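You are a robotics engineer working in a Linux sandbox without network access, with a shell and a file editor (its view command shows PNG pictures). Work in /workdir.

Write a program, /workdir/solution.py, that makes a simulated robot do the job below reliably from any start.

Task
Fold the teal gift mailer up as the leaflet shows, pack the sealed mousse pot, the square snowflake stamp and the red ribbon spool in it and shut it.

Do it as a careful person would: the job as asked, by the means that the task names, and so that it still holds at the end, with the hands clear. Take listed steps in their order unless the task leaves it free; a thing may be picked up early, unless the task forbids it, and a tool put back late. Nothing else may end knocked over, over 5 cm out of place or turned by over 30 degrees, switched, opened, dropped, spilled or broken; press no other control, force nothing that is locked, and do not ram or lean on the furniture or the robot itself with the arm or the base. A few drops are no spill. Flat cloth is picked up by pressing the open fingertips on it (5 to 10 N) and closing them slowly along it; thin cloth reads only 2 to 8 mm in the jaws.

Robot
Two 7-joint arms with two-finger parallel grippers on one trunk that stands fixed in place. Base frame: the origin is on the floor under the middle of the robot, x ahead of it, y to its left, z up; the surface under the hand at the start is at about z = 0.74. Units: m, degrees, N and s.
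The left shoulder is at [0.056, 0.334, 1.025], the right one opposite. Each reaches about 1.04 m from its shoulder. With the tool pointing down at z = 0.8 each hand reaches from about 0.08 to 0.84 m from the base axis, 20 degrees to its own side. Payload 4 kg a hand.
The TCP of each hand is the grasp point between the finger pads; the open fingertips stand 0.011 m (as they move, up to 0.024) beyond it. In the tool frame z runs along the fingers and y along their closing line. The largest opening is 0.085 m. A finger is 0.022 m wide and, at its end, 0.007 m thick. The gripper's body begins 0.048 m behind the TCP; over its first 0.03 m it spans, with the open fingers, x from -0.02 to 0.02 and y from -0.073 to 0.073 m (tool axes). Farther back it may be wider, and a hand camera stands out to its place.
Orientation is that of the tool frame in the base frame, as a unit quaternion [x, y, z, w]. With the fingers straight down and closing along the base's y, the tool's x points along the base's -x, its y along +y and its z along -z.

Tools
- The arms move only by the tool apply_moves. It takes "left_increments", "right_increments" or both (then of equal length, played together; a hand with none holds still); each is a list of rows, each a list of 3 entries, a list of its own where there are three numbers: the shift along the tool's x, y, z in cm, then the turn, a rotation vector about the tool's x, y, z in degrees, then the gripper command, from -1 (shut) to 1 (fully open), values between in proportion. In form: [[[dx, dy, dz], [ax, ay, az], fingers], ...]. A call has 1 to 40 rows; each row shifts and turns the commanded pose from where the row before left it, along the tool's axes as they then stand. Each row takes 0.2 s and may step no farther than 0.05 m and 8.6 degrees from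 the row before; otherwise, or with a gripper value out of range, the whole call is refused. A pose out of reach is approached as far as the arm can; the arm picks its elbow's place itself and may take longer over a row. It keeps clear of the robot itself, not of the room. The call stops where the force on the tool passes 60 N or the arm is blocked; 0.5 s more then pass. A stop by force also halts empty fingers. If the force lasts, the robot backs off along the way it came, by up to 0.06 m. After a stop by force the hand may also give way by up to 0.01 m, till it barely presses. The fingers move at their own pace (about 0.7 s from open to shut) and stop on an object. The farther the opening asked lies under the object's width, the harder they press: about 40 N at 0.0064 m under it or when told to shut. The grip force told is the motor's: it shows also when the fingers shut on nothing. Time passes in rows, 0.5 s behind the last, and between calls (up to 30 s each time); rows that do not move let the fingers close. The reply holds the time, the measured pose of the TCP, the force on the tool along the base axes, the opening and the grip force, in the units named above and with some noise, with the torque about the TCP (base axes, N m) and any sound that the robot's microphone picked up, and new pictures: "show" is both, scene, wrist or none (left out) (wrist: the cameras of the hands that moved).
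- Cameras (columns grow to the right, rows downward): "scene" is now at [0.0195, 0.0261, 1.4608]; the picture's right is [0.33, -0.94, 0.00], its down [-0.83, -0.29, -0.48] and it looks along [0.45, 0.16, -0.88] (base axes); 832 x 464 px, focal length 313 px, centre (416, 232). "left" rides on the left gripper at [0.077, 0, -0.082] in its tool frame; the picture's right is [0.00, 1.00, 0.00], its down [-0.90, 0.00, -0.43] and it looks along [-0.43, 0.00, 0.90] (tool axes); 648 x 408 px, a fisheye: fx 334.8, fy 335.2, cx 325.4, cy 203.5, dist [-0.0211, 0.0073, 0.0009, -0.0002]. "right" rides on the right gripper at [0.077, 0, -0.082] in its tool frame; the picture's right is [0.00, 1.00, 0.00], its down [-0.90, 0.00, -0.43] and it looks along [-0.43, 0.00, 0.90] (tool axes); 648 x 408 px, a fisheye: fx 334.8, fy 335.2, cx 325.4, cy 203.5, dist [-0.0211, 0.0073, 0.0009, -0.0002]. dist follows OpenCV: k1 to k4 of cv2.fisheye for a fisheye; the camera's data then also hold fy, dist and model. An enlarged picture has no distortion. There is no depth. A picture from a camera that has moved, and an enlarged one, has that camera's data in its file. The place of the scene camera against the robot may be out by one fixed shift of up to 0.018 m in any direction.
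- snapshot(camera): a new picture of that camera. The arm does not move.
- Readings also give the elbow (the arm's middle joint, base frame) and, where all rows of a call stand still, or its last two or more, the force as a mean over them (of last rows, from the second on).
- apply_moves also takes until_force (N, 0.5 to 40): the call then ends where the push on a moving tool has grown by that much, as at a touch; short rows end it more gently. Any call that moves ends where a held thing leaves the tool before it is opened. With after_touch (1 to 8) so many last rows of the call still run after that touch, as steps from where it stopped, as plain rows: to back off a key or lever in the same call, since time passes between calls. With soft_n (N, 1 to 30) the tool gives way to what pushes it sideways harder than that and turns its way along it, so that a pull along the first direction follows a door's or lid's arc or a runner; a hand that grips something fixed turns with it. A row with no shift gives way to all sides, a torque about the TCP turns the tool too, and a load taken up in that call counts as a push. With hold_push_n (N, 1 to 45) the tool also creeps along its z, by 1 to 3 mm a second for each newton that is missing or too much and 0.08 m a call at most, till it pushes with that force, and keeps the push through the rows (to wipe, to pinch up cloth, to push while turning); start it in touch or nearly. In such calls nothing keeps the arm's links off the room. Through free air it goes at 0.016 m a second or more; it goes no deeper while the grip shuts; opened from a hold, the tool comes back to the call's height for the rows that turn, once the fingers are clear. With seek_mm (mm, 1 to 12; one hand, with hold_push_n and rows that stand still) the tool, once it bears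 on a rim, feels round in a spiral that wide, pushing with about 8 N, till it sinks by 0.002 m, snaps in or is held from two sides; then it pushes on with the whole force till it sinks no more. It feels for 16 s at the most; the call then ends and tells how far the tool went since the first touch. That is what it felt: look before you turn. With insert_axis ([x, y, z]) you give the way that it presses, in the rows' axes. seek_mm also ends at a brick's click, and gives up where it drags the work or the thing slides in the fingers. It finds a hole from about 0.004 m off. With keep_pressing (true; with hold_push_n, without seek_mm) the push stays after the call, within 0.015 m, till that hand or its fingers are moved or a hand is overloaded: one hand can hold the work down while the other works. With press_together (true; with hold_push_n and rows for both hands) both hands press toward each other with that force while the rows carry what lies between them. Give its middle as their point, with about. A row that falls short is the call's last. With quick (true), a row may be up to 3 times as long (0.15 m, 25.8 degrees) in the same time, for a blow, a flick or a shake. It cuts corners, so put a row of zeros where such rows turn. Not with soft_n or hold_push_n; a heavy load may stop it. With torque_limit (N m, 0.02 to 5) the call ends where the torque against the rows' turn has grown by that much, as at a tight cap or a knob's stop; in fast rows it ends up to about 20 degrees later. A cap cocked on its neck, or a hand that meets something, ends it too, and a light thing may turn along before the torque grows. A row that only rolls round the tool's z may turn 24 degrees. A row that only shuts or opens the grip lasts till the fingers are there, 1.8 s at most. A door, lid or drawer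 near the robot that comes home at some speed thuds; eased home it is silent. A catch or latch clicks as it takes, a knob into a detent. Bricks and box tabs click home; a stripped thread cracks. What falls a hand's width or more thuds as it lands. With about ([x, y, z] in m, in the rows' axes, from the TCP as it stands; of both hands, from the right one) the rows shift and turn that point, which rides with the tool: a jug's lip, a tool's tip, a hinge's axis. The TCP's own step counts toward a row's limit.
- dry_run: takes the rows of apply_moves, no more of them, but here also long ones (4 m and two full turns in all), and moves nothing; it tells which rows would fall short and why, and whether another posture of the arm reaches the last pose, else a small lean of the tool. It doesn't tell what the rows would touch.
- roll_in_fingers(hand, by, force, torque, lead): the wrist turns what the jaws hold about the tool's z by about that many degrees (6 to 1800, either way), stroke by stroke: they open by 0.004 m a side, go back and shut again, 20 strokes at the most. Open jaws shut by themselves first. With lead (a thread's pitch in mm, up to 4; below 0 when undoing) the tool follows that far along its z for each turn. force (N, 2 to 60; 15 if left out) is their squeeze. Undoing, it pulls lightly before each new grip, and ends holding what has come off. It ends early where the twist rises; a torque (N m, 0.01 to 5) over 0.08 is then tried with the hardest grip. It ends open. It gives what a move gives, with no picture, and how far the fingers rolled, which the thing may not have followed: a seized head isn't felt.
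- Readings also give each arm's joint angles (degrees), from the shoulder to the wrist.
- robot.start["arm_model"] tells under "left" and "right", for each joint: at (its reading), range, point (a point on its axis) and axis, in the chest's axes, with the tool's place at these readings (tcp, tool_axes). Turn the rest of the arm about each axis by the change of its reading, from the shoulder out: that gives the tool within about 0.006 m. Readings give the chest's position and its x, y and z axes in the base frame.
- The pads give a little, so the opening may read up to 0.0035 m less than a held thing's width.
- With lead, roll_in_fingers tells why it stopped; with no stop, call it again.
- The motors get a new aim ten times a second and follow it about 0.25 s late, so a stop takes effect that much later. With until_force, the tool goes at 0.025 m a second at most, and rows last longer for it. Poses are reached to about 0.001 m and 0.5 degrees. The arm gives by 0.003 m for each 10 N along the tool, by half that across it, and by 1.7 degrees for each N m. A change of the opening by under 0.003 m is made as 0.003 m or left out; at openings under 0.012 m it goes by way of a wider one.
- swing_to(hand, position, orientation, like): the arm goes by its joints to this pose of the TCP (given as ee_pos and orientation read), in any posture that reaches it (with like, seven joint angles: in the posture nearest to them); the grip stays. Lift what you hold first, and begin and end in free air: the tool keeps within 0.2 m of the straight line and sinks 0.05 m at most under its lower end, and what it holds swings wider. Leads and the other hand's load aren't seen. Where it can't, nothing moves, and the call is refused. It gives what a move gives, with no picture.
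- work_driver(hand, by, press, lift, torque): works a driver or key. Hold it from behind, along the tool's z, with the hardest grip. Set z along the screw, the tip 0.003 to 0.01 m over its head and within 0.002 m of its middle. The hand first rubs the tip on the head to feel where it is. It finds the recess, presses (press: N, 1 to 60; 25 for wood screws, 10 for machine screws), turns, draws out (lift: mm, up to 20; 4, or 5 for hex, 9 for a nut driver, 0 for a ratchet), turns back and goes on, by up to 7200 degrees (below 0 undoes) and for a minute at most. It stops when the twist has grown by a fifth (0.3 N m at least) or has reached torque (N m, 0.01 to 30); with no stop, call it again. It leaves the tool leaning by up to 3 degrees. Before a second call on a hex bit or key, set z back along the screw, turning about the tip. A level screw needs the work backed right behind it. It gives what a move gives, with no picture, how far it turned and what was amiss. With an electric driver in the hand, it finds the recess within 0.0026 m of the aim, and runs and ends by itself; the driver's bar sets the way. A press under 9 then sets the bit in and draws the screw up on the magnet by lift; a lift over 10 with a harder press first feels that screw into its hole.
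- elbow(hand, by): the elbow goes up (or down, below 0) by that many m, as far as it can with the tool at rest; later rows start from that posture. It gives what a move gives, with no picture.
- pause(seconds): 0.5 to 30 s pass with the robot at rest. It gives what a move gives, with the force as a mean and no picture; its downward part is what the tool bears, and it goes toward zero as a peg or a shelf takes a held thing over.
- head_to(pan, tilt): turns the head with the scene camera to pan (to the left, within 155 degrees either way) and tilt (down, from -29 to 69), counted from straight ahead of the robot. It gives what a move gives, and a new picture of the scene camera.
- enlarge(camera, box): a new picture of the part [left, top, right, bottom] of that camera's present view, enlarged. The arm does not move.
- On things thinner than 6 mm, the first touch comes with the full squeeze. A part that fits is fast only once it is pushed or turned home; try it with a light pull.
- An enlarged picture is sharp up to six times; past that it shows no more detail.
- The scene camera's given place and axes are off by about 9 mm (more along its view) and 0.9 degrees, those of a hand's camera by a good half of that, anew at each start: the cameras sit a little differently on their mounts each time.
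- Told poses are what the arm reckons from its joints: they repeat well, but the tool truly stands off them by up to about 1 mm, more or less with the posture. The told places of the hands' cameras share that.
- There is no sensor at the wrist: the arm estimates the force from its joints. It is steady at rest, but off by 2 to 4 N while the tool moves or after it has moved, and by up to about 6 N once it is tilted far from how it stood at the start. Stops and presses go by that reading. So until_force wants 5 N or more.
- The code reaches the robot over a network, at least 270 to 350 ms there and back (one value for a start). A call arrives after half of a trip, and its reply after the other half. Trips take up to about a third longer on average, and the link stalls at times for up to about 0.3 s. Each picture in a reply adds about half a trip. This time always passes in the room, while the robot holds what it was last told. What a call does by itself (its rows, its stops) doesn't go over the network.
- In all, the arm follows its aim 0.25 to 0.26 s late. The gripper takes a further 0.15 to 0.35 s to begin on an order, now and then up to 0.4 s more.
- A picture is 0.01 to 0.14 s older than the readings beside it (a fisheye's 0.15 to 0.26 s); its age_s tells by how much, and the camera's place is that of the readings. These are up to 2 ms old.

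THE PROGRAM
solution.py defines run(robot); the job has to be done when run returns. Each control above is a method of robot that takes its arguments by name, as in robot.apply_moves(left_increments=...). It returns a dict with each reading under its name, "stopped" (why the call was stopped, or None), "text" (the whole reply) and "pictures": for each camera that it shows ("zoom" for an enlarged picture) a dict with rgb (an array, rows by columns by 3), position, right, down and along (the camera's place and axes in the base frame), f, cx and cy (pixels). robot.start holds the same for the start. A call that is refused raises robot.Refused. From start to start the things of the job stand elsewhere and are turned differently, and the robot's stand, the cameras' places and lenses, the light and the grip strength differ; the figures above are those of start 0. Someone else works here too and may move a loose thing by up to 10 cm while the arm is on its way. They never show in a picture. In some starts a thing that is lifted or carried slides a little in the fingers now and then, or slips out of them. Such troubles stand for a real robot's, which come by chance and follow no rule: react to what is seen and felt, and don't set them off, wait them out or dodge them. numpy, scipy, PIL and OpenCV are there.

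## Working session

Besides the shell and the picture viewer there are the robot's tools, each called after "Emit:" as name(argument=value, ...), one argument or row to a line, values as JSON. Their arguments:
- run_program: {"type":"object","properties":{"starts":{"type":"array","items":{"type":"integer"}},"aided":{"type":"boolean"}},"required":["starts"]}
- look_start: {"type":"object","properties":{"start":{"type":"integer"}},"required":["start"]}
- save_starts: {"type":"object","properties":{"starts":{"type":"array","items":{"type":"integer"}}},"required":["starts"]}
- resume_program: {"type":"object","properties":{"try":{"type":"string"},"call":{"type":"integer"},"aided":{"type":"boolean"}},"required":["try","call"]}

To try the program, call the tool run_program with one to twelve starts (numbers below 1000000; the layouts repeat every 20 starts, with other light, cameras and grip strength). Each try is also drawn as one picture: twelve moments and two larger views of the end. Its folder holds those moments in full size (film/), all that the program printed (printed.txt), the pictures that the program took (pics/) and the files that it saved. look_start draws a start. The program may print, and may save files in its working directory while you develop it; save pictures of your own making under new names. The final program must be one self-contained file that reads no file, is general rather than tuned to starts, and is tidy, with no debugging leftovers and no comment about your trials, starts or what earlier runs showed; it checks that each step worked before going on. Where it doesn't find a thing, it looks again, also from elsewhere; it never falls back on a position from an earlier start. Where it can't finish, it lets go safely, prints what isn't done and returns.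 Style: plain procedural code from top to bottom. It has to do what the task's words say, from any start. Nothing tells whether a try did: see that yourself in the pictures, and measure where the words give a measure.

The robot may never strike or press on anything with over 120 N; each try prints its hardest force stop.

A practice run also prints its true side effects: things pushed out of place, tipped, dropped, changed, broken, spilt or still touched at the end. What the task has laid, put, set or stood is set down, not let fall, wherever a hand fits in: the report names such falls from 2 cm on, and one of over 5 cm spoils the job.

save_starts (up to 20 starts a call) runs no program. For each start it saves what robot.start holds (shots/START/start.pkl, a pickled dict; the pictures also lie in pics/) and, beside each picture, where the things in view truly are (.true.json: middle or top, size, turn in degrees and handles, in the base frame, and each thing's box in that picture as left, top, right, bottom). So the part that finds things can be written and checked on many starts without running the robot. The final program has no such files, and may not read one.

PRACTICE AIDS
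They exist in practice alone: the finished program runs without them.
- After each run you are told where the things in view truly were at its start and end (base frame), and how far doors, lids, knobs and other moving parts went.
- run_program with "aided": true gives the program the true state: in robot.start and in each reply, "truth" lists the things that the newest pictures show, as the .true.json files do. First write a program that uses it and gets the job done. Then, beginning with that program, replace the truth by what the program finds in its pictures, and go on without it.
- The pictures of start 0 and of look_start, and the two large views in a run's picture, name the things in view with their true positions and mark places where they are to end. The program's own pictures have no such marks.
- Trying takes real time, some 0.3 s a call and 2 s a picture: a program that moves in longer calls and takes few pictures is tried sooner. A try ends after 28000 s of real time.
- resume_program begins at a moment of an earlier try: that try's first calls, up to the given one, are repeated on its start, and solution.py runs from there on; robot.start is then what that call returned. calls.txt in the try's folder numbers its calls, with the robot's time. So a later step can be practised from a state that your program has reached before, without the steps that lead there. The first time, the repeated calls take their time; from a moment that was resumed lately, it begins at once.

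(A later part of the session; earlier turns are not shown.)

```bash
cd /workdir/src; cat p2_vision.py p3_see.py p4_look.py
```

```text
# ---------------------------------------------------------------- pictures

# How each hand's camera sits off its told place: a turn and a shift in its own axes.
mounts = {side: np.zeros(6) for side in SIDES}


def disc(radius):
    return cv2.getStructuringElement(cv2.MORPH_ELLIPSE, (2 * radius + 1,) * 2)


def view_of(side, picture):
    """A picture with its colours judged against the table's; cuts marks the card's brown edges."""
    rgb = picture["rgb"].astype(np.float32)
    light = rgb.mean(axis=2)
    grey = np.ptp(rgb, axis=2) < 0.25 * light
    grey &= light >= np.percentile(light[grey], 60)
    rgb *= 200 / np.median(rgb[grey], axis=0)
    red, green, blue = cv2.split(cv2.GaussianBlur(rgb, (0, 0), 0.8))
    tint = (green + blue) / 2 - red
    teal = (tint > 0.25 * green) & (tint > 9)
    table = (green > 70) & (np.abs(tint) < 0.12 * green) & (np.abs(green - blue) < 0.1 * green)
    around = cv2.morphologyEx(tint, cv2.MORPH_CLOSE, disc(5))
    cuts = cv2.GaussianBlur(np.clip((around - tint) / np.maximum(around, 15) - 0.3, 0, 1), (0, 0), 1.5)
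    return dict(picture, side=side, rgb=rgb, tint=tint, teal=teal, table=table, cuts=cuts)


def camera_of(view, mount=None):
    mount = mounts[view["side"]] if mount is None else mount
    axes = np.column_stack([view["right"], view["down"], view["along"]])
    turn = Rotation.from_rotvec(mount[:3], degrees=True).as_matrix()
    return np.asarray(view["position"]) * 1000 + axes @ mount[3:], axes @ turn


def project(view, points, mount=None):
    """The column and row at which the fisheye shows these points of the base frame."""
    position, axes = camera_of(view, mount)
    ray = (points - position) @ axes
    radius = np.hypot(ray[..., 0], ray[..., 1]) + 1e-9
    angle = np.minimum(np.arctan2(radius, ray[..., 2]), 1.5)
    bent = angle * np.polyval([*view["dist"][::-1], 1], angle ** 2)
    return (ray[..., :2] * (bent / radius)[..., None] * (view["f"], view["fy"])
            + (view["cx"] - 0.5, view["cy"] - 0.5))


def sample(image, pixels):
    return map_coordinates(image, [pixels[..., 1], pixels[..., 0]], output=float, order=1)


def draw(shape, polygons):
    mask = np.zeros(shape, np.uint8)
    for polygon in polygons:
        cv2.fillPoly(mask, [np.round(polygon * 8).astype(np.int32)], 1, shift=3)
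    return mask


def on_panels(state, points):
    """Points given by panel, as in the flat blank, in the base frame."""
    frames = panel_frames(state)
    return to_base(np.vstack([p @ frames[name][0].T + frames[name][1]
                              for name, p in points.items()]), state)


def silhouettes(views, state):
    points = {name: RIMS[name][0] + (0, 0, CARD / 2) for name in PANELS}
    ends = np.cumsum([len(p) for p in points.values()])[:-1]
    placed = on_panels(state, points)
    return [draw(view["teal"].shape, np.split(project(view, placed), ends)) for view in views]


def find_edges(view, state, reach):
    """Where the mailer's outline should stand against the table, the edge that the picture shows.

    Returns the points of the model by panel, the edge's pixel and normal for each of them, and
    the number of places at which the picture could have shown an edge.
    """
    frames = panel_frames(state)
    eye = (camera_of(view)[0] - to_base((0, 0, 0), state)) @ rz(state["yaw"])
    points, out, along = {}, {}, {}
    for name, (turn, shift) in frames.items():
        spots, normals = RIMS[name]
        points[name] = spots + (0, 0, CARD * ((eye - shift) @ turn[:, 2] > 0))
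        out[name] = points[name] + normals
        along[name] = points[name] + np.cross(normals, (0, 0, 1))
    pixels, out, along = (project(view, on_panels(state, p)) for p in (points, out, along))
    normal = (along - pixels)[:, ::-1] * (1, -1)
    normal *= np.sign(np.sum(normal * (out - pixels), axis=1))[:, None]
    normal /= np.linalg.norm(normal, axis=1)[:, None] + 1e-9

    def across(image, start, steps):
        return sample(image, start[:, None] + normal[:, None] * np.asarray(steps)[:, None])

    shape = silhouettes([view], state)[0]
    usable = (across(shape, pixels, (2.5, 4, 6)).max(axis=1) < 0.3) & (
        across(shape, pixels, (-2, -3.5)).min(axis=1) > 0.7)
    usable &= across(view["teal"] | view["table"], pixels, (-4, 5)).min(axis=1) > 0.5
    steps = np.arange(-reach - 4, reach + 5)
    teal, table = (across(view[kind], pixels, steps) > 0.5 for kind in ("teal", "table"))
    leaves = teal[:, 2:-6] & teal[:, 3:-5] & ~teal[:, 4:-4] & table[:, 8:]
    nearest = np.where(leaves, np.abs(steps[4:-4]), 999).argmin(axis=1)
    pixels = pixels + normal * (steps[4:-4][nearest] - 0.5)[:, None]
    tint = across(view["tint"], pixels, np.arange(-3.5, 3.6, 0.5))
    inside, outside = tint[:, :2].mean(axis=1), tint[:, -2:].mean(axis=1)
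    share = np.clip((tint - outside[:, None]) / np.maximum(inside - outside, 1)[:, None], 0, 1)
    pixels = pixels + normal * (share.sum(axis=1) * 0.5 - 3.75)[:, None]
    found = usable & leaves.any(axis=1)
    ends = np.cumsum([len(p) for p in points.values()])[:-1]
    points = {name: p[keep] for (name, p), keep in zip(points.items(), np.split(found, ends))}
    return points, pixels[found], normal[found], usable.sum()


def fit_edges(views, state, spread, calibrate=False):
    """Move the model onto the edges in the views; spread tells how far each value may be off.

    Returns the new state and the share of the outline that then lies on an edge.
    """
    keys, sides = list(spread), list(SIDES) if calibrate else []
    first = np.r_[[state[key] for key in keys], np.zeros(6 * len(sides))]
    scale = np.r_[list(spread.values()), np.tile([0.6] * 3 + [5] * 3, len(sides))]
    values = np.r_[first[:len(keys)], *(mounts[side] for side in sides)]

    def unpack(numbers):
        return (dict(state, **dict(zip(keys, numbers))),
                {**mounts, **dict(zip(sides, numbers[len(keys):].reshape(-1, 6)))})

    def misfit(numbers, edges):
        trial, seats = unpack(numbers)
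        return np.concatenate([
            np.sum((project(view, on_panels(trial, points), seats[view["side"]]) - pixels)
                   * normal, axis=1) for view, (points, pixels, normal, _) in zip(views, edges)])

    for reach in (16, 12, 8, 5, 3, 3):
        edges = [find_edges(view, unpack(values)[0], reach) for view in views]
        error = misfit(values, edges)
        slope = np.column_stack([(misfit(values + 0.01 * step, edges) - error) / 0.01
                                 for step in np.eye(len(values))]) * scale
        change = np.zeros(len(values))
        for _ in range(5):
            weight = 0.3 / (1 + ((error + slope @ change) / (reach / 4)) ** 2)
            change = -np.linalg.solve((slope.T * weight) @ slope + np.eye(len(values)),
                                      slope.T @ (weight * error) + (values - first) / scale)
        values = values + change * scale
        mounts.update(unpack(values)[1])
    close = np.sum(np.abs(misfit(values, edges)) < 1.5)
    return unpack(values)[0], close / max(sum(edge[3] for edge in edges), 40)


def overlap(views, state):
    """How well the model covers what is teal, leaves the table bare and follows the cut edges."""
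    tops = on_panels(state, UPPER_EDGES)
    return sum(float(view["evidence"][shape > 0].sum()) + 25 * sample(view["cuts"], project(view, tops)).sum()
               for view, shape in zip(views, silhouettes(views, state)))


def scanned(views, state, choices):
    """The state with the best of several sets of values; in doubt, creases stay as they were."""
    return max((dict(state, **choice) for choice in choices),
               key=lambda trial: overlap(views, trial) - 3 * sum(abs(trial[key] - box[key]) for key in FOLDS))


# ---------------------------------------------------------------- the table and what is on it

# name: (width, height)
POT, STAMP, SPOOL = "mousse pot", "snowflake stamp", "ribbon spool"
SIZES = {POT: (46, 25), STAMP: (40, 24), SPOOL: (44, 23)}
CELL = 5
GRID = np.stack(np.meshgrid(np.arange(100.0, 1100, CELL), np.arange(-700.0, 950, CELL), [TABLE],
                            indexing="ij"), axis=-1)[:, :, 0]

# The table's front edge, and points of whatever else is teal.
room = {"edge": 0.0, "clutter": np.zeros((0, 3))}
items = {}    # name: (middle in the base frame, turn) as last seen


def photo(side):
    view = view_of(side, call("snapshot", camera=SIDE[side])["pictures"][SIDE[side]])
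    return with_evidence(view)


def with_evidence(view):
    """Mark each pixel as mailer (1), table (-1) or neither; other teal things count as neither."""
    spots = np.round(project(view, room["clutter"])).astype(int)
    spots = spots[np.all((spots >= 0) & (spots < view["teal"].shape[::-1]), axis=1)]
    hidden = np.zeros(view["teal"].shape, np.uint8)
    hidden[spots[:, 1], spots[:, 0]] = 1
    clear = cv2.dilate(hidden, disc(8)) == 0
    teal, table = view["teal"] & clear, view["table"] & clear
    return dict(view, teal=teal, table=table, evidence=teal.astype(np.int8) - table)


def from_above(views, kind):
    """The cells of the grid that any view shows to be of this kind."""
    return np.any([sample(view[kind], project(view, GRID)) > 0.5 for view in views], axis=0)


def footprint(state, origin, shape):
    points = on_panels(state, {name: RIMS[name][0] for name in PANELS})
    ends = np.cumsum([len(RIMS[name][0]) for name in PANELS])[:-1]
    return draw(shape, np.split((points[:, 1::-1] - origin[1::-1]) / CELL, ends))


def find_blank(views):
    """Search the whole table for the flat blank; returns its state and how well it fits."""
    evidence = from_above(views, "teal").astype(np.float32) - from_above(views, "table")
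    best = (-np.inf, None)
    for yaw in range(-180, 180, 5):
        state = dict(dict.fromkeys(box, 0.0), yaw=yaw)
        shape = footprint(state, vec(-320, -320), (129, 129))
        kernel = 1.5 * shape - 0.5 * cv2.dilate(shape, disc(5))
        score = cv2.filter2D(evidence, -1, kernel, borderType=cv2.BORDER_CONSTANT)
        x, y, _ = GRID[np.unravel_index(score.argmax(), score.shape)]
        best = max(best, (score.max(), dict(state, x=x, y=y)), key=lambda pair: pair[0])
    return fit_edges(views, best[1], {"x": 20, "y": 20, "yaw": 5}, calibrate=True)


def map_room(views):
    """Note the table's front edge, and whatever else is teal."""
    blank = cv2.dilate(footprint(box, GRID[0, 0], GRID.shape[:2]), disc(3)) > 0
    table, teal = from_above(views, "table"), from_above(views, "teal")
    near = np.abs(GRID[0, :, 1] - box["y"]) < 350
    bare = np.mean((table | blank)[:, near], axis=1) > 0.6
    row = int((box["x"] - GRID[0, 0, 0]) / CELL)
    while row > 0 and bare[row - 1]:
        row -= 1
    room["edge"] = GRID[row, 0, 0]
    teal = cv2.morphologyEx((teal & ~blank).astype(np.uint8), cv2.MORPH_OPEN, disc(1)) > 0
    room["clutter"] = np.vstack([GRID[teal], GRID[teal & ~table] + (0, 0, 50)])


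def find_item(view, name, around, radius):
    """An item's middle and turn, if the view shows it within radius of a place."""
    cell, (width, height) = 1.5, SIZES[name]
    steps = np.arange(-radius - 75, radius + 75, cell)
    grid = np.stack(np.meshgrid(around[0] + steps, around[1] + steps, [TABLE + 0.75 * height],
                                indexing="ij"), axis=-1)[:, :, 0]
    pixels = project(view, grid).astype(np.float32)
    red, green, blue = cv2.split(cv2.remap(view["rgb"], pixels, None, cv2.INTER_LINEAR))
    warm = (red > 45) & (green > 0.72 * red) & (green < 0.96 * red)
    colours = {POT: warm & (blue < 0.58 * red),
               STAMP: warm & (blue >= 0.58 * red) & (blue < 0.86 * red),
               SPOOL: (red > 45) & (green < 0.6 * red) & (blue > 0.9 * green)}
    colours = {key: cv2.morphologyEx(mask.astype(np.float32), cv2.MORPH_OPEN, disc(1))
               for key, mask in colours.items()}

    def mean(image, size):
        return cv2.blur(image, (int(size / cell) | 1,) * 2)

    own, others = colours[name], sum(colours.values()) - colours[name]
    score = mean(own, 44) - 0.7 * mean(others, 44) - 1.2 * mean(own, 130)
    score[(np.hypot(*np.meshgrid(steps, steps)) > radius) | (grid[..., 0] < room["edge"] + 15)] = 0
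    if score.max() < 0.12:
        return None
    middle = grid[np.unravel_index(score.argmax(), score.shape)]
    blob = (own + (name == STAMP) * colours[POT] > 0) & (np.linalg.norm(grid - middle, axis=2) < 42)
    parts = cv2.connectedComponents(cv2.dilate(blob.astype(np.uint8), disc(2)))[1]
    blob &= np.isin(parts, parts[blob & (own > 0) & (np.linalg.norm(grid - middle, axis=2) < 30)])
    shape = draw(blob.shape, [cv2.convexHull(np.argwhere(blob)[:, ::-1].astype(np.int32))[:, 0]]) > 0
    middle, eye = grid[shape].mean(axis=0), camera_of(view)[0]
    if not 600 < shape.sum() * cell ** 2 < 4000:
        return None

    def cube_overlap(turn):
        corners = np.array([(x, y, z) for x in SIDES for y in SIDES for z in SIDES])
        rays = middle + (corners - (0, 0, 0.5)) * (width / 2, width / 2, height / 2) @ rz(turn).T - eye
        flat = eye + rays * (middle[2] - eye[2]) / rays[:, 2:]
        hull = cv2.convexHull(((flat - grid[0, 0])[:, 1::-1] / cell).astype(np.float32))[:, 0]
        return -np.sum(draw(shape.shape, [hull]) != shape)

    return middle, max(range(-45, 45, 2), key=cube_overlap) if name == STAMP else 0


def note_items(views, names=SIZES):
    """Take each item's place from the view that shows it most nearly from above."""
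    for name in names:
        sights = [(find_item(view, name, (box["x"], box["y"] - 80), 480), camera_of(view)[0]) for view in views]
        sights = [(np.linalg.norm((found[0] - eye)[:2]), found) for found, eye in sights if found]
        if sights:
            items[name] = min(sights, key=lambda sight: sight[0])[1]


# ---------------------------------------------------------------- looking

POSTURE = {1: [10, 33, -20, 82, 10, 75, 148], -1: [-20, 33, -50, 82, 24, 78, 148]}

doubted = {}    # the mailer's place when a close look last disagreed with it


def lookout(side):
    return Pose(vec(side * 175, 40, 270), ry(side * 25) @ rx(-10) @ inward(side, 25), OPEN)


def parked(side, gap=0):
    return Pose(vec(side * 210, -40, 130), ry(side * 15) @ inward(side, 35), gap)


def take_posture(side, pose):
    place, axes = tcp_of(pose)
    call("swing_to", hand=SIDE[side], position=(place / 1000).tolist(),
         orientation=Rotation.from_matrix(axes).as_quat().tolist(), like=POSTURE[side])
    aims[side] = measured(side)


def survey():
    """Find the blank, the items and the table's edge."""
    box.update(x=500, y=130, yaw=-90)
    for side in (-1, 1):
        take_posture(side, Pose(vec(side * 220, 0, 290), inward(side, 10), OPEN))
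    for outward in (0, 130, -60):
        views = []
        for y, tilt in ((-60, -25), (40, 8)):
            move({side: Pose(vec(side * (220 + outward), y, 290), rx(tilt) @ inward(side, 10), OPEN) for side in SIDES})
            views += [photo(side) for side in SIDES]
        state, share = find_blank(views)
        if share > 0.7:
            box.update(state)
            map_room(views)
            note_items(views)
            return
    raise Unfinished("the flat mailer was not found")


def locate(views, changed=()):
    """Update the mailer from these views; the changed creases may stand at any angle."""
    state = dict(box)
    for wide in (False, True):
        if wide:
            shifts = range(-132, 133, 22)
            state = scanned(views, box, [{"x": box["x"] + x, "y": box["y"] + y, "yaw": box["yaw"] + a}
                                         for x in shifts for y in shifts for a in (-40, -20, 0, 20, 40)])
        for size, span in ((8, 130), (3, 13), (1, 5)):
            for key in PLACE:
                state = scanned(views, state, [{key: state[key] + size * i / (2 if key == "yaw" else 1)}
                                               for i in (0, -1, 1, -2, 2, -3, 3)])
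            for key in changed:
                angles = state[key] + np.arange(-span, span + 1, min(size, 4))
                state = scanned(views, state, [{key: a} for a in angles if -5 < a < 135])
        spread = {**dict.fromkeys(FOLDS, 1.5), **dict.fromkeys(changed, 3), "x": 10, "y": 10, "yaw": 4}
        state, share = fit_edges(views, state, spread)
        if share > 0.7:
            box.update(state)
            return True
    return False


def look(expected=None):
    """Measure the mailer with both hand cameras; expected gives the creases that were worked on."""
    expected = expected or {}
    box.update(expected)
    for offset in ((0, 0, 0), (0, -60, 30), (0, 30, 60)):
        move({side: carried(moved(lookout(side), *offset), dict(box, yaw=-90)) for side in SIDES})
        views = [photo(side) for side in SIDES]
        if locate(views, list(expected)) or locate(views, FOLDS):
            note_items(views)
            return views
    raise Unfinished("the mailer is lost from sight")


def calibrate():
    """Learn how the cameras sit on the hands, from the flat blank seen from all round."""
    for _ in range(3):
        views = look()
        for side in SIDES:
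            for y, z, spin in ((50, 190, 90), (30, 170, 180)):
                move({side: Pose(vec(side * 65, y, z), ry(side * 10) @ rz(-side * spin) @ ALONG, OPEN)})
                views.append(photo(side))
            move({side: [Pose(vec(side * 100, 40, 230), ACROSS[side], OPEN), lookout(side)]})
        state, share = fit_edges(views, box, {"x": 20, "y": 20, "yaw": 5}, calibrate=True)
        if share > 0.85:
            box.update(state)
            return
    raise Unfinished("the pictures of the flat mailer do not agree")


def approach(ways, slack=12):
    """Move up to the mailer, and make sure that it still is where it was seen."""
    move(ways)
    if doubted and not off_place(doubted, 5, 2):    # a look from above has confirmed this place
        doubted.clear()
        return
    views = [photo(side) for side in ways]
    area = sum(np.count_nonzero(shape) for shape in silhouettes(views, box))
    nudged = scanned(views, box, [{key: box[key] + step} for key in PLACE for step in (-45, -slack, slack, 45)])
    if overlap(views, box) < max(0.25 * area, overlap(views, nudged) - 0.01 * area):
        doubted.update(box)
        raise Interrupted("the mailer seems to have moved")
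```

```bash
cd /workdir/src; cat p6_pack.py p7_run.py dbg.py rs.py off.py ed.py
```

```text
# ---------------------------------------------------------------- packing

# name: (place in the box, lean of the hand toward the robot, its tilt to the side)
SEATS = {POT: ((44, -16), 6, -10), STAMP: ((-46, -18), 0, 10), SPOOL: ((0, 26), 18, 0)}


def packed(name):
    return name in items and np.all(np.abs(to_box(items[name][0])[:2]) < (68, 38))


def search_items():
    """Look over the table from several places until every item has been seen."""
    for outward, y, tilt in ((0, -40, -25), (0, 40, 8), (120, -40, -25), (120, 40, 8)):
        if len(items) == len(SIZES):
            return
        move({side: Pose(vec(side * (220 + outward), y, 290), rx(tilt) @ inward(side, 10), OPEN) for side in SIDES})
        note_items([photo(side) for side in SIDES], [name for name in SIZES if name not in items])


def sight(name):
    """Measure an item's place with the right hand's camera straight above it."""
    for _ in range(4):
        search_items()
        if name not in items:
            break
        middle = items.pop(name)[0]
        x, y, _ = to_box(middle)
        move({1: Pose(vec(x + 77, y, 120 if x > 170 else 290), ACROSS[1], OPEN)})
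        seen = find_item(photo(1), name, middle, 140)
        if seen:
            items[name] = seen
            if np.linalg.norm(seen[0] - middle) < 25:
                return seen
    raise Unfinished(f"the {name} was not found")


def best_grasp(name):
    """The grasp of an item that leaves the fingers most room and is in easy reach."""
    middle, turn = to_box(items[name][0]), wrapped(items[name][1] - box["yaw"], 90)

    def grasp(spin):
        return Pose(vec(*middle[:2], 11), rz(spin) @ rx(SEATS[name][1]) @ ALONG, SIZES[name][0] + 24)

    def cost(spin):
        fingers = middle + np.outer(SIDES, rz(spin)[:, 0]) * 40
        stretch = np.linalg.norm(to_base(backed(grasp(spin), WRIST).tip)[:2] - SHOULDER[1])
        spare = [np.linalg.norm(fingers - to_box(place), axis=1).min() - 42
                 for other, (place, _) in items.items() if other != name]
        spare += [np.linalg.norm(np.maximum(np.abs(fingers[:, :2]) - (95, 58), 0), axis=1).min() - 45,
                  stretch - 265, 700 - stretch]
        return abs(spin + 20) / 30 - min(0, *spare)

    return grasp(min((turn, turn - 90) if name == STAMP else range(-180, 31, 15), key=cost))


def pick(name):
    """Take an item from the table; returns the hand's pose as it grips."""
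    middle, _ = sight(name)
    grasp = best_grasp(name)
    move({1: [moved(grasp, z=110), moved(grasp, z=35)]})
    seen = find_item(photo(1), name, middle, 140)
    if not seen or np.linalg.norm(seen[0] - middle) > 14:
        raise Interrupted(f"the {name} has moved")
    move({1: grasp}, step=10, until_force=8)
    grasp = opened(grasp, SIZES[name][0] - 3)
    move({1: grasp})
    wait(0.5)
    if reading(1, "grip_force") < 2:
        raise Interrupted(f"the {name} is not between the fingers")
    return grasp


def in_the_way(name, goal):
    return name in items and items[name][0][1] > goal["y"] - 268


def set_aside(name, goal):
    """Carry an item, just over the table, to the right of where the flaps and the hands need room."""
    grasp = pick(name)
    spot = vec(items[name][0][0], goal["y"] - 325, items[name][0][2])
    while any(np.linalg.norm(place - spot) < 70 for other, (place, _) in items.items() if other != name):
        spot[1] -= 20
    down = grasp._replace(tip=vec(*to_box(spot)[:2], grasp.tip[2]))
    move({1: [moved(grasp, z=12), moved(down, z=12), down]}, step=15, holding=True)
    loose = opened(down, down.gap + 25)
    move({1: loose})
    move({1: moved(loose, z=110)})
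    look()


def pack(name):
    (x, y), lean, tilt = SEATS[name]
    width = SIZES[name][0]
    grasp = pick(name)
    seat = Pose(vec(x, y, 13 + width / 2 * abs(sin(tilt))), ry(tilt) @ rx(lean) @ ALONG, grasp.gap)
    move({1: [moved(grasp, z=75), moved(seat, y=-10, z=75), moved(seat, z=65)]}, step=30, holding=True)
    photo(1)
    move({1: moved(seat, z=10)}, step=10, holding=True, until_force=8)
    move({1: seat}, step=3)
    loose = opened(seat, width + 8)
    move({1: loose})
    move({1: [moved(loose, z=40), moved(loose, y=-10, z=100)]}, step=20)
    look()


# ---------------------------------------------------------------- the lid

def fold_tuck(most):
    """Fold the tuck flap while the left hand holds the lid."""
    def push(angle):
        axes = ry(33) @ rx(np.interp(angle, (30, 150), (-8, 12))) @ ALONG
        return behind("tuck", -5, 224 + np.interp(angle, (0, 90, 150), (32, 36, 32)), axes, {"tuck": angle})

    grip = turned(Pose(vec(-64, 56.5, 103), ry(-65) @ ACROSS[-1], 30), rx(box["back"] - 90), vec(0, 56.5, CARD / 2))
    start = push(-25)
    approach({-1: [backed(grip, 130), backed(grip, 90)], 1: [moved(start, 150, -10, 60), moved(start, z=40)]})
    move({-1: grip, 1: start}, step=15)
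    move({-1: opened(grip, 0)})
    move({1: [push(angle) for angle in (0, 20, 40, *range(60, most, 15), most)]}, step=12)
    wait(7)
    move({1: [*(push(angle) for angle in range(most - 15, 65, -15)), push(65), moved(push(65), 0, -20, 30)]}, step=15)
    move({-1: grip})
    move({-1: backed(grip, 130), 1: moved(push(65), 150, -40, 50)})
    look({"tuck": 80, "lid": 0})


def fold_wing(side, effort):
    """Fold a wing of the lid while the other hand holds the front wall."""
    wing, most = f"{SIDE[side]} wing", 178 + 6 * effort

    def push(angle):
        axes = rz(side * np.interp(angle, (30, 150), (10, -14))) @ ry(side * 68) @ ACROSS[side]
        return behind(wing, side * (82 + np.interp(angle, (0, 90, 150), (31, 34, 31))), 178, axes, {wing: angle})

    start, grip = push(-25), backed(at_front(-side, 89, 20), 8)
    approach({side: [moved(start, side * 70, -10, 40), moved(start, side * 35, 0, 10)],
              -side: [parked(-side), backed(grip, 62)]})
    move({side: start, -side: grip}, step=15)
    move({-side: opened(grip, 0)})
    move({-side: moved(opened(grip, 0), z=-3)})
    move({side: [push(angle) for angle in (0, 20, 40, *range(60, most, 15), most)]}, step=12)
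    wait(5)
    move({side: [*(push(angle) for angle in range(150, 59, -15)), moved(push(60), side * 50, 0, 20)]}, step=15)
    move({-side: grip})
    move({-side: [backed(grip, 62), parked(-side, 20)], side: moved(push(60), side * 90, 0, 60)})
    look({wing: 91})


def astride_lid(angle, reach, gap, lean=0):
    """The rear finger tip on the lid, reach from its crease; the other finger is before the tuck flap."""
    turn, shift = panel_frames({**box, "back": 90.5, "lid": angle})["lid"]
    return Pose(turn @ (0, 114.6 + reach, 0) + shift - rx(lean) @ (0, gap / 2, 0), rx(lean) @ ACROSS[-1], gap)


def shut_lid(effort):
    """Bring the lid forward, squeeze the tuck flap in behind the front wall and press the lid down."""
    def stop(gap):
        return touching((0, -57.75 - gap, 22), (0, -1, 0), rz(-30) @ ry(58) @ ALONG)

    def forward(angle):
        return astride_lid(angle, np.interp(angle, (0, 30, 55), (80, 74, 60)), 80)

    first = min(box["lid"], 50) - 5
    approach({-1: [moved(forward(first), -100, -10, 80), moved(forward(first), z=60)],
              1: [parked(1), moved(stop(20), 70, 0, 90), moved(stop(15), 20, 0, 20)]})
    move({-1: forward(first), 1: [stop(8), stop(0)]}, step=8)
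    move({-1: [forward(angle) for angle in np.linspace(first, 55, 8)]}, step=8)
    move({1: [moved(stop(15), 20), moved(stop(20), 130, 20, 60)]})
    narrow = 48.5 - effort
    for gap in (70, 60, narrow):
        move({-1: astride_lid(55, 60, gap)})
    move({-1: [astride_lid(angle, 60, narrow, angle - 55) for angle in (58, 61, 64, 67, 70)]}, step=5)
    for gap in (62, 72, 84):
        move({-1: astride_lid(70, 60, gap, 15)})
    move({-1: [astride_lid(angle, 60, 84, 15) for angle in (75, 80, 85, 90, 96)]}, step=4)
    wait(3)
    move({-1: astride_lid(80, 60, 84, 15)}, step=6)
    move({-1: moved(astride_lid(80, 60, 84, 15), z=90), 1: parked(1)})
    look({"lid": 90, "tuck": 90})


# ---------------------------------------------------------------- the job

EAR_IN = 87


def until(done, action, what, goal=None, tries=4):
    """Repeat a step, with more effort each time, until the pictures show it done.

    With a goal, the mailer is first put back there if it has strayed.
    """
    effort = 0
    for _ in range(tries + 3):
        if done() or effort == tries:
            break
        if goal and off_place(goal, 18, 9):
            place(goal)
        try:
            action(effort)
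            effort += 1
        except Interrupted as reason:
            print(f"Starting anew on {what}: {reason}")
            withdraw()
            look({name: box[name] for name in FOLDS})
    if not done():
        raise Unfinished(what)


def place(goal):
    slide = shift_box if box["front"] > 50 else drag_blank
    until(lambda: not off_place(goal, 13, 5), lambda _: slide(goal), "placing the mailer", tries=7)


def ears_in(side):
    return min(box[f"{SIDE[side]} front ear"], box[f"{SIDE[side]} back ear"]) >= EAR_IN


def make_room(goal):
    for name in SIZES:
        until(lambda: not in_the_way(name, goal), lambda _: set_aside(name, goal), f"moving the {name} aside")


def do_job():
    survey()
    goal = work_place()
    make_room(goal)
    place(goal)
    calibrate()
    until(lambda: box["front"] > 70, raise_front, "the front wall", goal)
    goal["x"] = min(goal["x"], 475)
    until(lambda: box["back"] > 68, raise_back, "the back wall", goal)
    goal["x"] = 532
    make_room(goal)
    for side in SIDES:
        until(lambda: ears_in(side), lambda effort: fold_ears(side, effort), "the ears", goal)
    until(lambda: min(box["front"], box["back"]) > 75, stand_walls, "the long walls", goal)
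    for side in SIDES:
        until(lambda: latched[side] and box[f"{SIDE[side]} outer"] > 82,
              lambda effort: fold_side(side, effort), "the side walls", goal)
    goal["y"] = np.clip(goal["y"], 130, 155)
    for name in SIZES:
        until(lambda: packed(name), lambda _: pack(name), f"packing the {name}", goal)
    until(lambda: box["tuck"] > 72, lambda effort: fold_tuck(146 + 10 * effort), "the tuck flap", goal)
    for side in SIDES:
        until(lambda: box[f"{SIDE[side]} wing"] > 87, lambda effort: fold_wing(side, effort), "the wings", goal)
    until(lambda: box["lid"] > 86, shut_lid, "shutting the lid", goal)


def run(the_robot):
    global robot
    robot = the_robot
    readings.update(robot.start)
    for side in SIDES:
        aims[side], gaps[side] = measured(side), float(reading(side, "gripper_width")) * 1000
    try:
        do_job()
    except (Unfinished, Interrupted, robot.Refused) as reason:
        withdraw()
        print(f"Not done: {reason}")


# ======== dev only
import pickle, sys, os, inspect
np.set_printoptions(precision=1, suppress=True, linewidth=200)
TRUTH = {}; LOG = []; NCALL = [0]
CHEAT = True
TN = {"front wall": "front", "back wall": "back", "tuck flap": "tuck", "lid": "lid"}
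for _n in SIDE.values(): TN.update({f"{_n} front ear": f"{_n} front ear", f"{_n} back ear": f"{_n} back ear", f"{_n} outer wall": f"{_n} outer", f"{_n} wall top": f"{_n} top", f"{_n} inner wall": f"{_n} inner", f"{_n} lid wing": f"{_n} wing"})
ITN = {POT: "sealed mousse pot", STAMP: "square snowflake stamp", SPOOL: "red ribbon spool"}
def ab(n): return {"front": "F", "back": "B", "tuck": "T"}.get(n) or (n[0].upper() + "".join(w[0] for w in n.split()[1:]) if " " in n else n)
def note(r):
    for t in r.get("truth") or []: TRUTH[t["name"].replace("teal gift mailer ", "")] = dict(t, at=r.get("t", readings.get("t")))
    for k, t in TRUTH.items():
        if "pivot" not in t and "centre" in t and (k in ITN.values() or k == "teal gift mailer"): HIST.setdefault(k, []).append((NCALL[0], t["at"], t["centre"], t.get("yaw"), t.get("tilt")))
HIST = {}
_call = call
def call(tool, **k):
    NCALL[0] += 1; r = _call(tool, **k); note(r); ELB.append(round(reading(1, "elbow")[1] * 1000))
    if tool == "apply_moves":
        if r["stopped"] and ("left the tool" not in r["stopped"] or "pack" in [f.function for f in inspect.stack()[:5]]): print("  !stop", NCALL[0], r["stopped"][:90])
        for l in r["text"].splitlines():
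            if "heard" in l or "short" in l: print("  ", NCALL[0], l[:150])
    for l in r["text"].splitlines():
        if "heard" in l and tool != "apply_moves": print("  ", NCALL[0], l[:150])
    if TRACE and tool in ("apply_moves", "pause") and any(f.function in TRACE for f in inspect.stack()[:8]): trace(k)
    return r
TRACE = (); WAS = {}; ELB = []
def true_state():
    m = TRUTH["teal gift mailer"]; c = np.array(m["centre"][:2]) * 1000; R = rz(m["yaw"])[:2, :2]
    A, b = [[1, 0, 0], [0, 1, 0], [0, 0, 100]], [0, 0, 0]
    for n, l in {"front wall": (0, -56.5), "back wall": (0, 56.5), "left outer wall": (-93.2, 0), "right outer wall": (93.2, 0)}.items():
        if n in TRUTH and TRUTH[n]["at"] == m["at"]:
            v = R @ l; A += [[1, 0, -v[1]], [0, 1, v[0]]]; b += list(np.array(TRUTH[n]["pivot"][:2]) * 1000 - c - v)
    d = np.linalg.lstsq(np.array(A, float), np.array(b), rcond=None)[0]
    s = dict(x=c[0] + d[0], y=c[1] + d[1], yaw=m["yaw"] + np.degrees(d[2]))
    s.update({TN[n]: t["now"] for n, t in TRUTH.items() if n in TN and t["at"] >= readings["t"] - 1.5})
    return s
def changes():
    s = true_state(); out = [f"{ab(k)}={v:.0f}" for k, v in s.items() if abs(v - WAS.get(k, 0)) > 1.6]
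    WAS.update({k: v for k, v in s.items() if abs(v - WAS.get(k, 0)) > 1.6}); return " ".join(out)
def trace(k):
    out = f"  {NCALL[0]}"
    for s in SIDES:
        if f"{SIDE[s]}_increments" in k:
            p, R = measured(s); w = float(reading(s, "gripper_width")) * 1000
            out += f" {SIDE[s][0]}{to_box(p + R[:, 2] * beyond_tcp(w)).round(1)} F{(reading(s, 'force') @ rz(box['yaw'])).round()} w{w:.1f}/{float(reading(s, 'grip_force')):.0f}".replace(". ", " ").replace(".]", "]")
    print(re.sub(" +", " ", out), "|", changes() if TRUTH else "")
def packv(v): return {k: (cv2.imencode(".png", v["raw"])[1] if k == "raw" else v[k]) for k in ("raw", "side", "position", "right", "down", "along", "f", "fy", "cx", "cy", "dist")}
_view_of = view_of
SHOT = []
def view_of(side, picture):
    v = _view_of(side, picture); SHOT.append(packv(dict(v, raw=picture["rgb"]))); return v
def log(kind, **k):
    LOG.append(dict(kind=kind, call=NCALL[0], t=readings["t"], views=list(SHOT), box=dict(box), mounts=dict(mounts), room=dict(room), items=dict(items), truth=true_state() if TRUTH else None,
                    titems={n: TRUTH.get(t) for n, t in ITN.items()}, aims=dict(aims), gaps=dict(gaps), q={s: reading(s, "joint angles") for s in SIDES}, **k)); SHOT.clear()
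def errs():
    if not TRUTH:
        out = " ".join(f"{ab(k)}={v:.0f}" for k, v in box.items() if abs(v - WAS.get(k, 0)) > 2.5); WAS.update({k: v for k, v in box.items() if abs(v - WAS.get(k, 0)) > 2.5}); return out
    s = true_state()
    return changes() + f" err[{box['x'] - s['x']:.1f} {box['y'] - s['y']:.1f} {wrapped(box['yaw'] - s['yaw']):.1f}] " + " ".join(f"{ab(k)}{box[k] - v:+.0f}" for k, v in s.items() if k in FOLDS and abs(box[k] - v) > 3.5)
def stage(): return next((f.function for f in inspect.stack()[2:] if f.function not in ("look", "<lambda>", "approach", "locate")), "")
_locate = locate
def locate(views, changed=()):
    prior = dict(box); ok = _locate(views, changed)
    print(f"[{NCALL[0]} t{readings['t']:.0f}] {stage()} {'' if ok else 'FAILED'}", errs(), f"el{min(ELB)}" if ELB and min(ELB) < -400 else ""); ELB.clear()
    if CHEAT and TRUTH:
        s = true_state(); bad = {k: v for k, v in s.items() if abs(wrapped(box[k] - v)) > (13 if k.endswith(("top", "inner")) else 7 if k in FOLDS else 4.5)}
        if bad or not ok: print("   CHEAT", list(bad)); box.update(s); ok = True
    log("look", prior=prior, changed=list(changed), stage=stage()); return ok
_approach = approach
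def approach(ways, *a, **k):
    try: return _approach(ways, *a, **k)
    finally: log("approach", stage=stage())
_find_blank = find_blank
def find_blank(views):
    s, q = _find_blank(views); keep = dict(box); box.update(s); print(f"[{NCALL[0]} t{readings['t']:.0f}] blank {q:.2f}", errs()); log("blank"); box.update(keep); return s, q
_calibrate = calibrate
def calibrate():
    _calibrate(); print("calibrated", errs(), mounts[1], mounts[-1]); log("calibrate")
_find_item = find_item
def find_item(view, name, around, radius):
    r = _find_item(view, name, around, radius)
    if radius < 300:
        t = TRUTH.get(ITN[name])
        print("  ", name[:5], r and (r[0] - np.array(t["centre"]) * 1000 if t else r[0])[:2], r and t and name == STAMP and wrapped(r[1] - t["yaw"], 90) or "", t and (to_box(np.array(t["centre"]) * 1000), t["tilt"])); log("item", name=name, around=around)
    return r
_work_place = work_place
def work_place():
    g = _work_place(); print("edge", room["edge"], "goal", g["x"], g["y"], {k[:5]: v[0][:2] for k, v in items.items()}); log("goal", goal={k: float(v) for k, v in g.items()}); return g
_run = run
def run(r):
    note(r.start); readings.update(r.start)
    try: _run(r)
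    finally: pickle.dump(LOG, open("log.pkl", "wb")); pickle.dump(HIST, open("hist.pkl", "wb"))
_pack = pack
def pack(name):
    try: _pack(name)
    finally:
        t = TRUTH.get(ITN[name]); print("   packed", name[:5], name in items and to_box(items[name][0])[:2], t and (to_box(np.array(t["centre"]) * 1000), t["tilt"]))
"""python3 rs.py RUN START CALL [trace functions...] : builds solution.py to go on from the look that ends at that call"""
from off import *
import os
n, s, c = int(sys.argv[1]), sys.argv[2], int(sys.argv[3]); L = load(n, s)
e = [e for e in L if e["call"] <= c][-1]
if e["call"] != c: print("looks at", [(e["call"], e.get("stage")) for e in L if e["kind"] in ("look", "calibrate")]); sys.exit()
b = {k: round(float(v), 2) for k, v in e["box"].items()}; r = e["room"]; cl = r["clutter"][::3].round().astype(int).tolist()
first = [x for x in L if x.get("goal")]
open("/tmp/rs.py", "w").write(f'''
TRACE = {tuple(sys.argv[4:])!r}; NCALL[0] = {c}
def survey():
    box.update({b}); room.update(edge={r["edge"]}, clutter=np.array({cl}, float))
    mounts.update({{1: np.array({e["mounts"][1].tolist()}), -1: np.array({e["mounts"][-1].tolist()})}})
    items.update({{{", ".join(f"{k!r}: (np.array({v[0].round(1).tolist()}), {v[1]})" for k, v in e["items"].items())}}})
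    latched.update({{s: box[SIDE[s] + " outer"] > 82 and box[SIDE[s] + " inner"] > 70 for s in SIDES}})
    for s in SIDES: gaps[s] = OPEN
    global place, calibrate, make_room, work_place
    keep = place, make_room
    def calibrate():
        global place, make_room
        place, make_room = keep
        if box["front"] > 50 and box["right outer"] > 80: make_room = lambda g: None
        look()
    place = make_room = lambda g: None
    g = {first[0]["goal"] if first else dict(x=b["x"], y=b["y"], yaw=-90)}
    work_place = lambda: g
''' + (open(os.environ["EXTRA"]).read() if "EXTRA" in os.environ else ""))
os.system("sh /workdir/src/b.sh /tmp/rs.py"); print("built", b["x"], b["y"])
"""offline helpers: from off import *"""
import pickle, glob, sys, time
for _f in sorted(glob.glob("/workdir/src/p[0-7]_*.py")): exec(compile(open(_f).read(), _f, "exec"))
np.set_printoptions(precision=1, suppress=True, linewidth=200)
def load(n, s="*"): return pickle.load(open(glob.glob(f"/workdir/runs/{n:03d}_start{s}/log.pkl")[0], "rb"))
def restore(e, prior=True):
    box.update(e.get("prior", e["box"]) if prior else e["box"]); mounts.update(e["mounts"]); room.update(e["room"]); items.clear(); items.update(e["items"])
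    return [with_evidence(view_of(v["side"], dict(v, rgb=cv2.imdecode(v["raw"], 1)))) for v in e["views"]]
def overlay(v, states=(), gain=1.3):
    im = np.clip(255 * (v["rgb"] / 255 * gain) ** 0.7, 0, 255).astype(np.uint8)[:, :, ::-1].copy()
    for s, col in zip(states, ((0, 0, 255), (0, 255, 255))):
        for n in PANELS:
            p = project(v, on_panels(s, {n: RIMS[n][0] + (0, 0, CARD / 2)})); cv2.polylines(im, [np.round(p * 8).astype(np.int32)], True, col, 1, cv2.LINE_AA, 3)
    return im
def sheet(ims, cols, name, scale=1):
    ims = [cv2.resize(i, None, fx=scale, fy=scale, interpolation=cv2.INTER_AREA if scale < 1 else cv2.INTER_CUBIC) for i in ims]
    ims += [np.zeros_like(ims[0])] * (-len(ims) % cols)
    cv2.imwrite(name, np.vstack([np.hstack(ims[i:i + cols]) for i in range(0, len(ims), cols)]))
def sub(f, a, b):
    s = open(f).read(); assert s.count(a) == 1, (f, a, s.count(a)); open(f, 'w').write(s.replace(a, b))
def between(f, a, b, new):
    s = open(f).read(); i = s.index(a); j = s.index(b, i + 1) if b else len(s); open(f, 'w').write(s[:i] + new + s[j:])
```

```bash
cd /workdir; ls; ls tries 2>/dev/null | tail -20
```

```text
__pycache__
bak_src_1
dev
pics
runs
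shots
solution.py
src
start0
```

```bash
cd /workdir/src; cat /tmp/ex.py; nproc; grep -n "" ../runs/044_start11/calls.txt | sed -n 44,75p | cut -c1-160; cat ../runs/047_start11/printed.txt | tail -30 | cut -c1-200
```

```text
def raise_front(effort):
    def hook(angle, push, depth, tilt=18):
        axes = ry(np.interp(angle, (55, 90), (0, 18))) @ rx(tilt) @ ACROSS[1]
        return hooked((np.interp(angle, (55, 90), (25, 55)), -56.5), -1, 58.7, angle, axes, depth, push)
    hold, start, push = pressing(0, 10, ry(-27) @ rx(-24) @ ALONG), hook(0, -7, 1.2, 6), 11
    approach({-1: [moved(hold, z=80), moved(hold, z=12)], 1: [moved(start, z=80), moved(start, z=12)]})
    move({-1: moved(hold, z=-17), 1: start}, step=4)
    move({-1: moved(hold, y=-7, z=-17), 1: hook(0, push, 1.2, 6)}, step=3)
    for A in ((4, 8, 12), (16, 20), (24, 28), (32, 36), (40, 44, 48)):
        move({1: [hook(angle, push, 1.2, 6) for angle in A]}, step=4); photo(1)
    raise Unfinished("test")
2
44:44 78.9 s snapshot
45:45 84.9 s apply_moves
46:46 89.5 s apply_moves
47:47 89.8 s snapshot
48:48 90.3 s snapshot
49:49 93.0 s apply_moves
50:50 95.3 s apply_moves
51:51 99.3 s apply_moves
52:52 101.0 s apply_moves
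53:53 102.5 s apply_moves
54:54 104.9 s apply_moves
55:55 108.7 s apply_moves
56:56 114.5 s pause
57:57 116.9 s apply_moves
58:58 118.5 s apply_moves
59:59 121.7 s apply_moves
60:60 122.0 s snapshot
61:61 122.6 s snapshot
62:62 128.3 s apply_moves
63:63 128.6 s snapshot
64:64 129.2 s snapshot
65:65 131.9 s apply_moves
66:66 134.1 s apply_moves
67:67 138.1 s apply_moves
68:68 139.9 s apply_moves
69:69 141.4 s apply_moves
70:70 143.9 s apply_moves
71:71 147.8 s apply_moves
72:72 156.6 s pause
73:73 159.0 s apply_moves
74:74 160.6 s apply_moves
75:75 164.0 s apply_moves
[49 t89] calibrate  x=510 y=127 yaw=-90 err[-0.5 -0.2 -0.1]  
 50 r[ 25.5 -78.8 14.3] F[ 1 -0 -0] w85.3/0 l[-0.6 10.9 19.7] F[-1 -1 2] w0.0/34 | 
 53 r[ 25.1 -79.6 4.6] F[1 1 3] w85.3/1 l[-0.1 11.2 6.8] F[-7 -9 32] w0.0/34 | 
 54 r[ 24.1 -71 3.7] F[ 3 -12 6] w85.5/2 l[-0 11.1 6.7] F[-6 1 30] w0.0/34 | 
 55 r[ 24.2 -70.6 9.3] F[ 1 -11 -3] w85.5/1 | F=5
 57 r[ 24.3 -69.7 14.7] F[ -0 -12 -2] w85.5/0 | F=11
 59 r[ 24.2 -67.1 22.3] F[ 2 -12 -1] w85.5/1 | F=19
 61 r[ 24.4 -64.1 29.9] F[ 2 -14 1] w85.5/1 | F=27
 63 r[ 24.4 -55.5 41.6] F[ 3 -14 7] w85.5/1 | F=41
Not done: test
```

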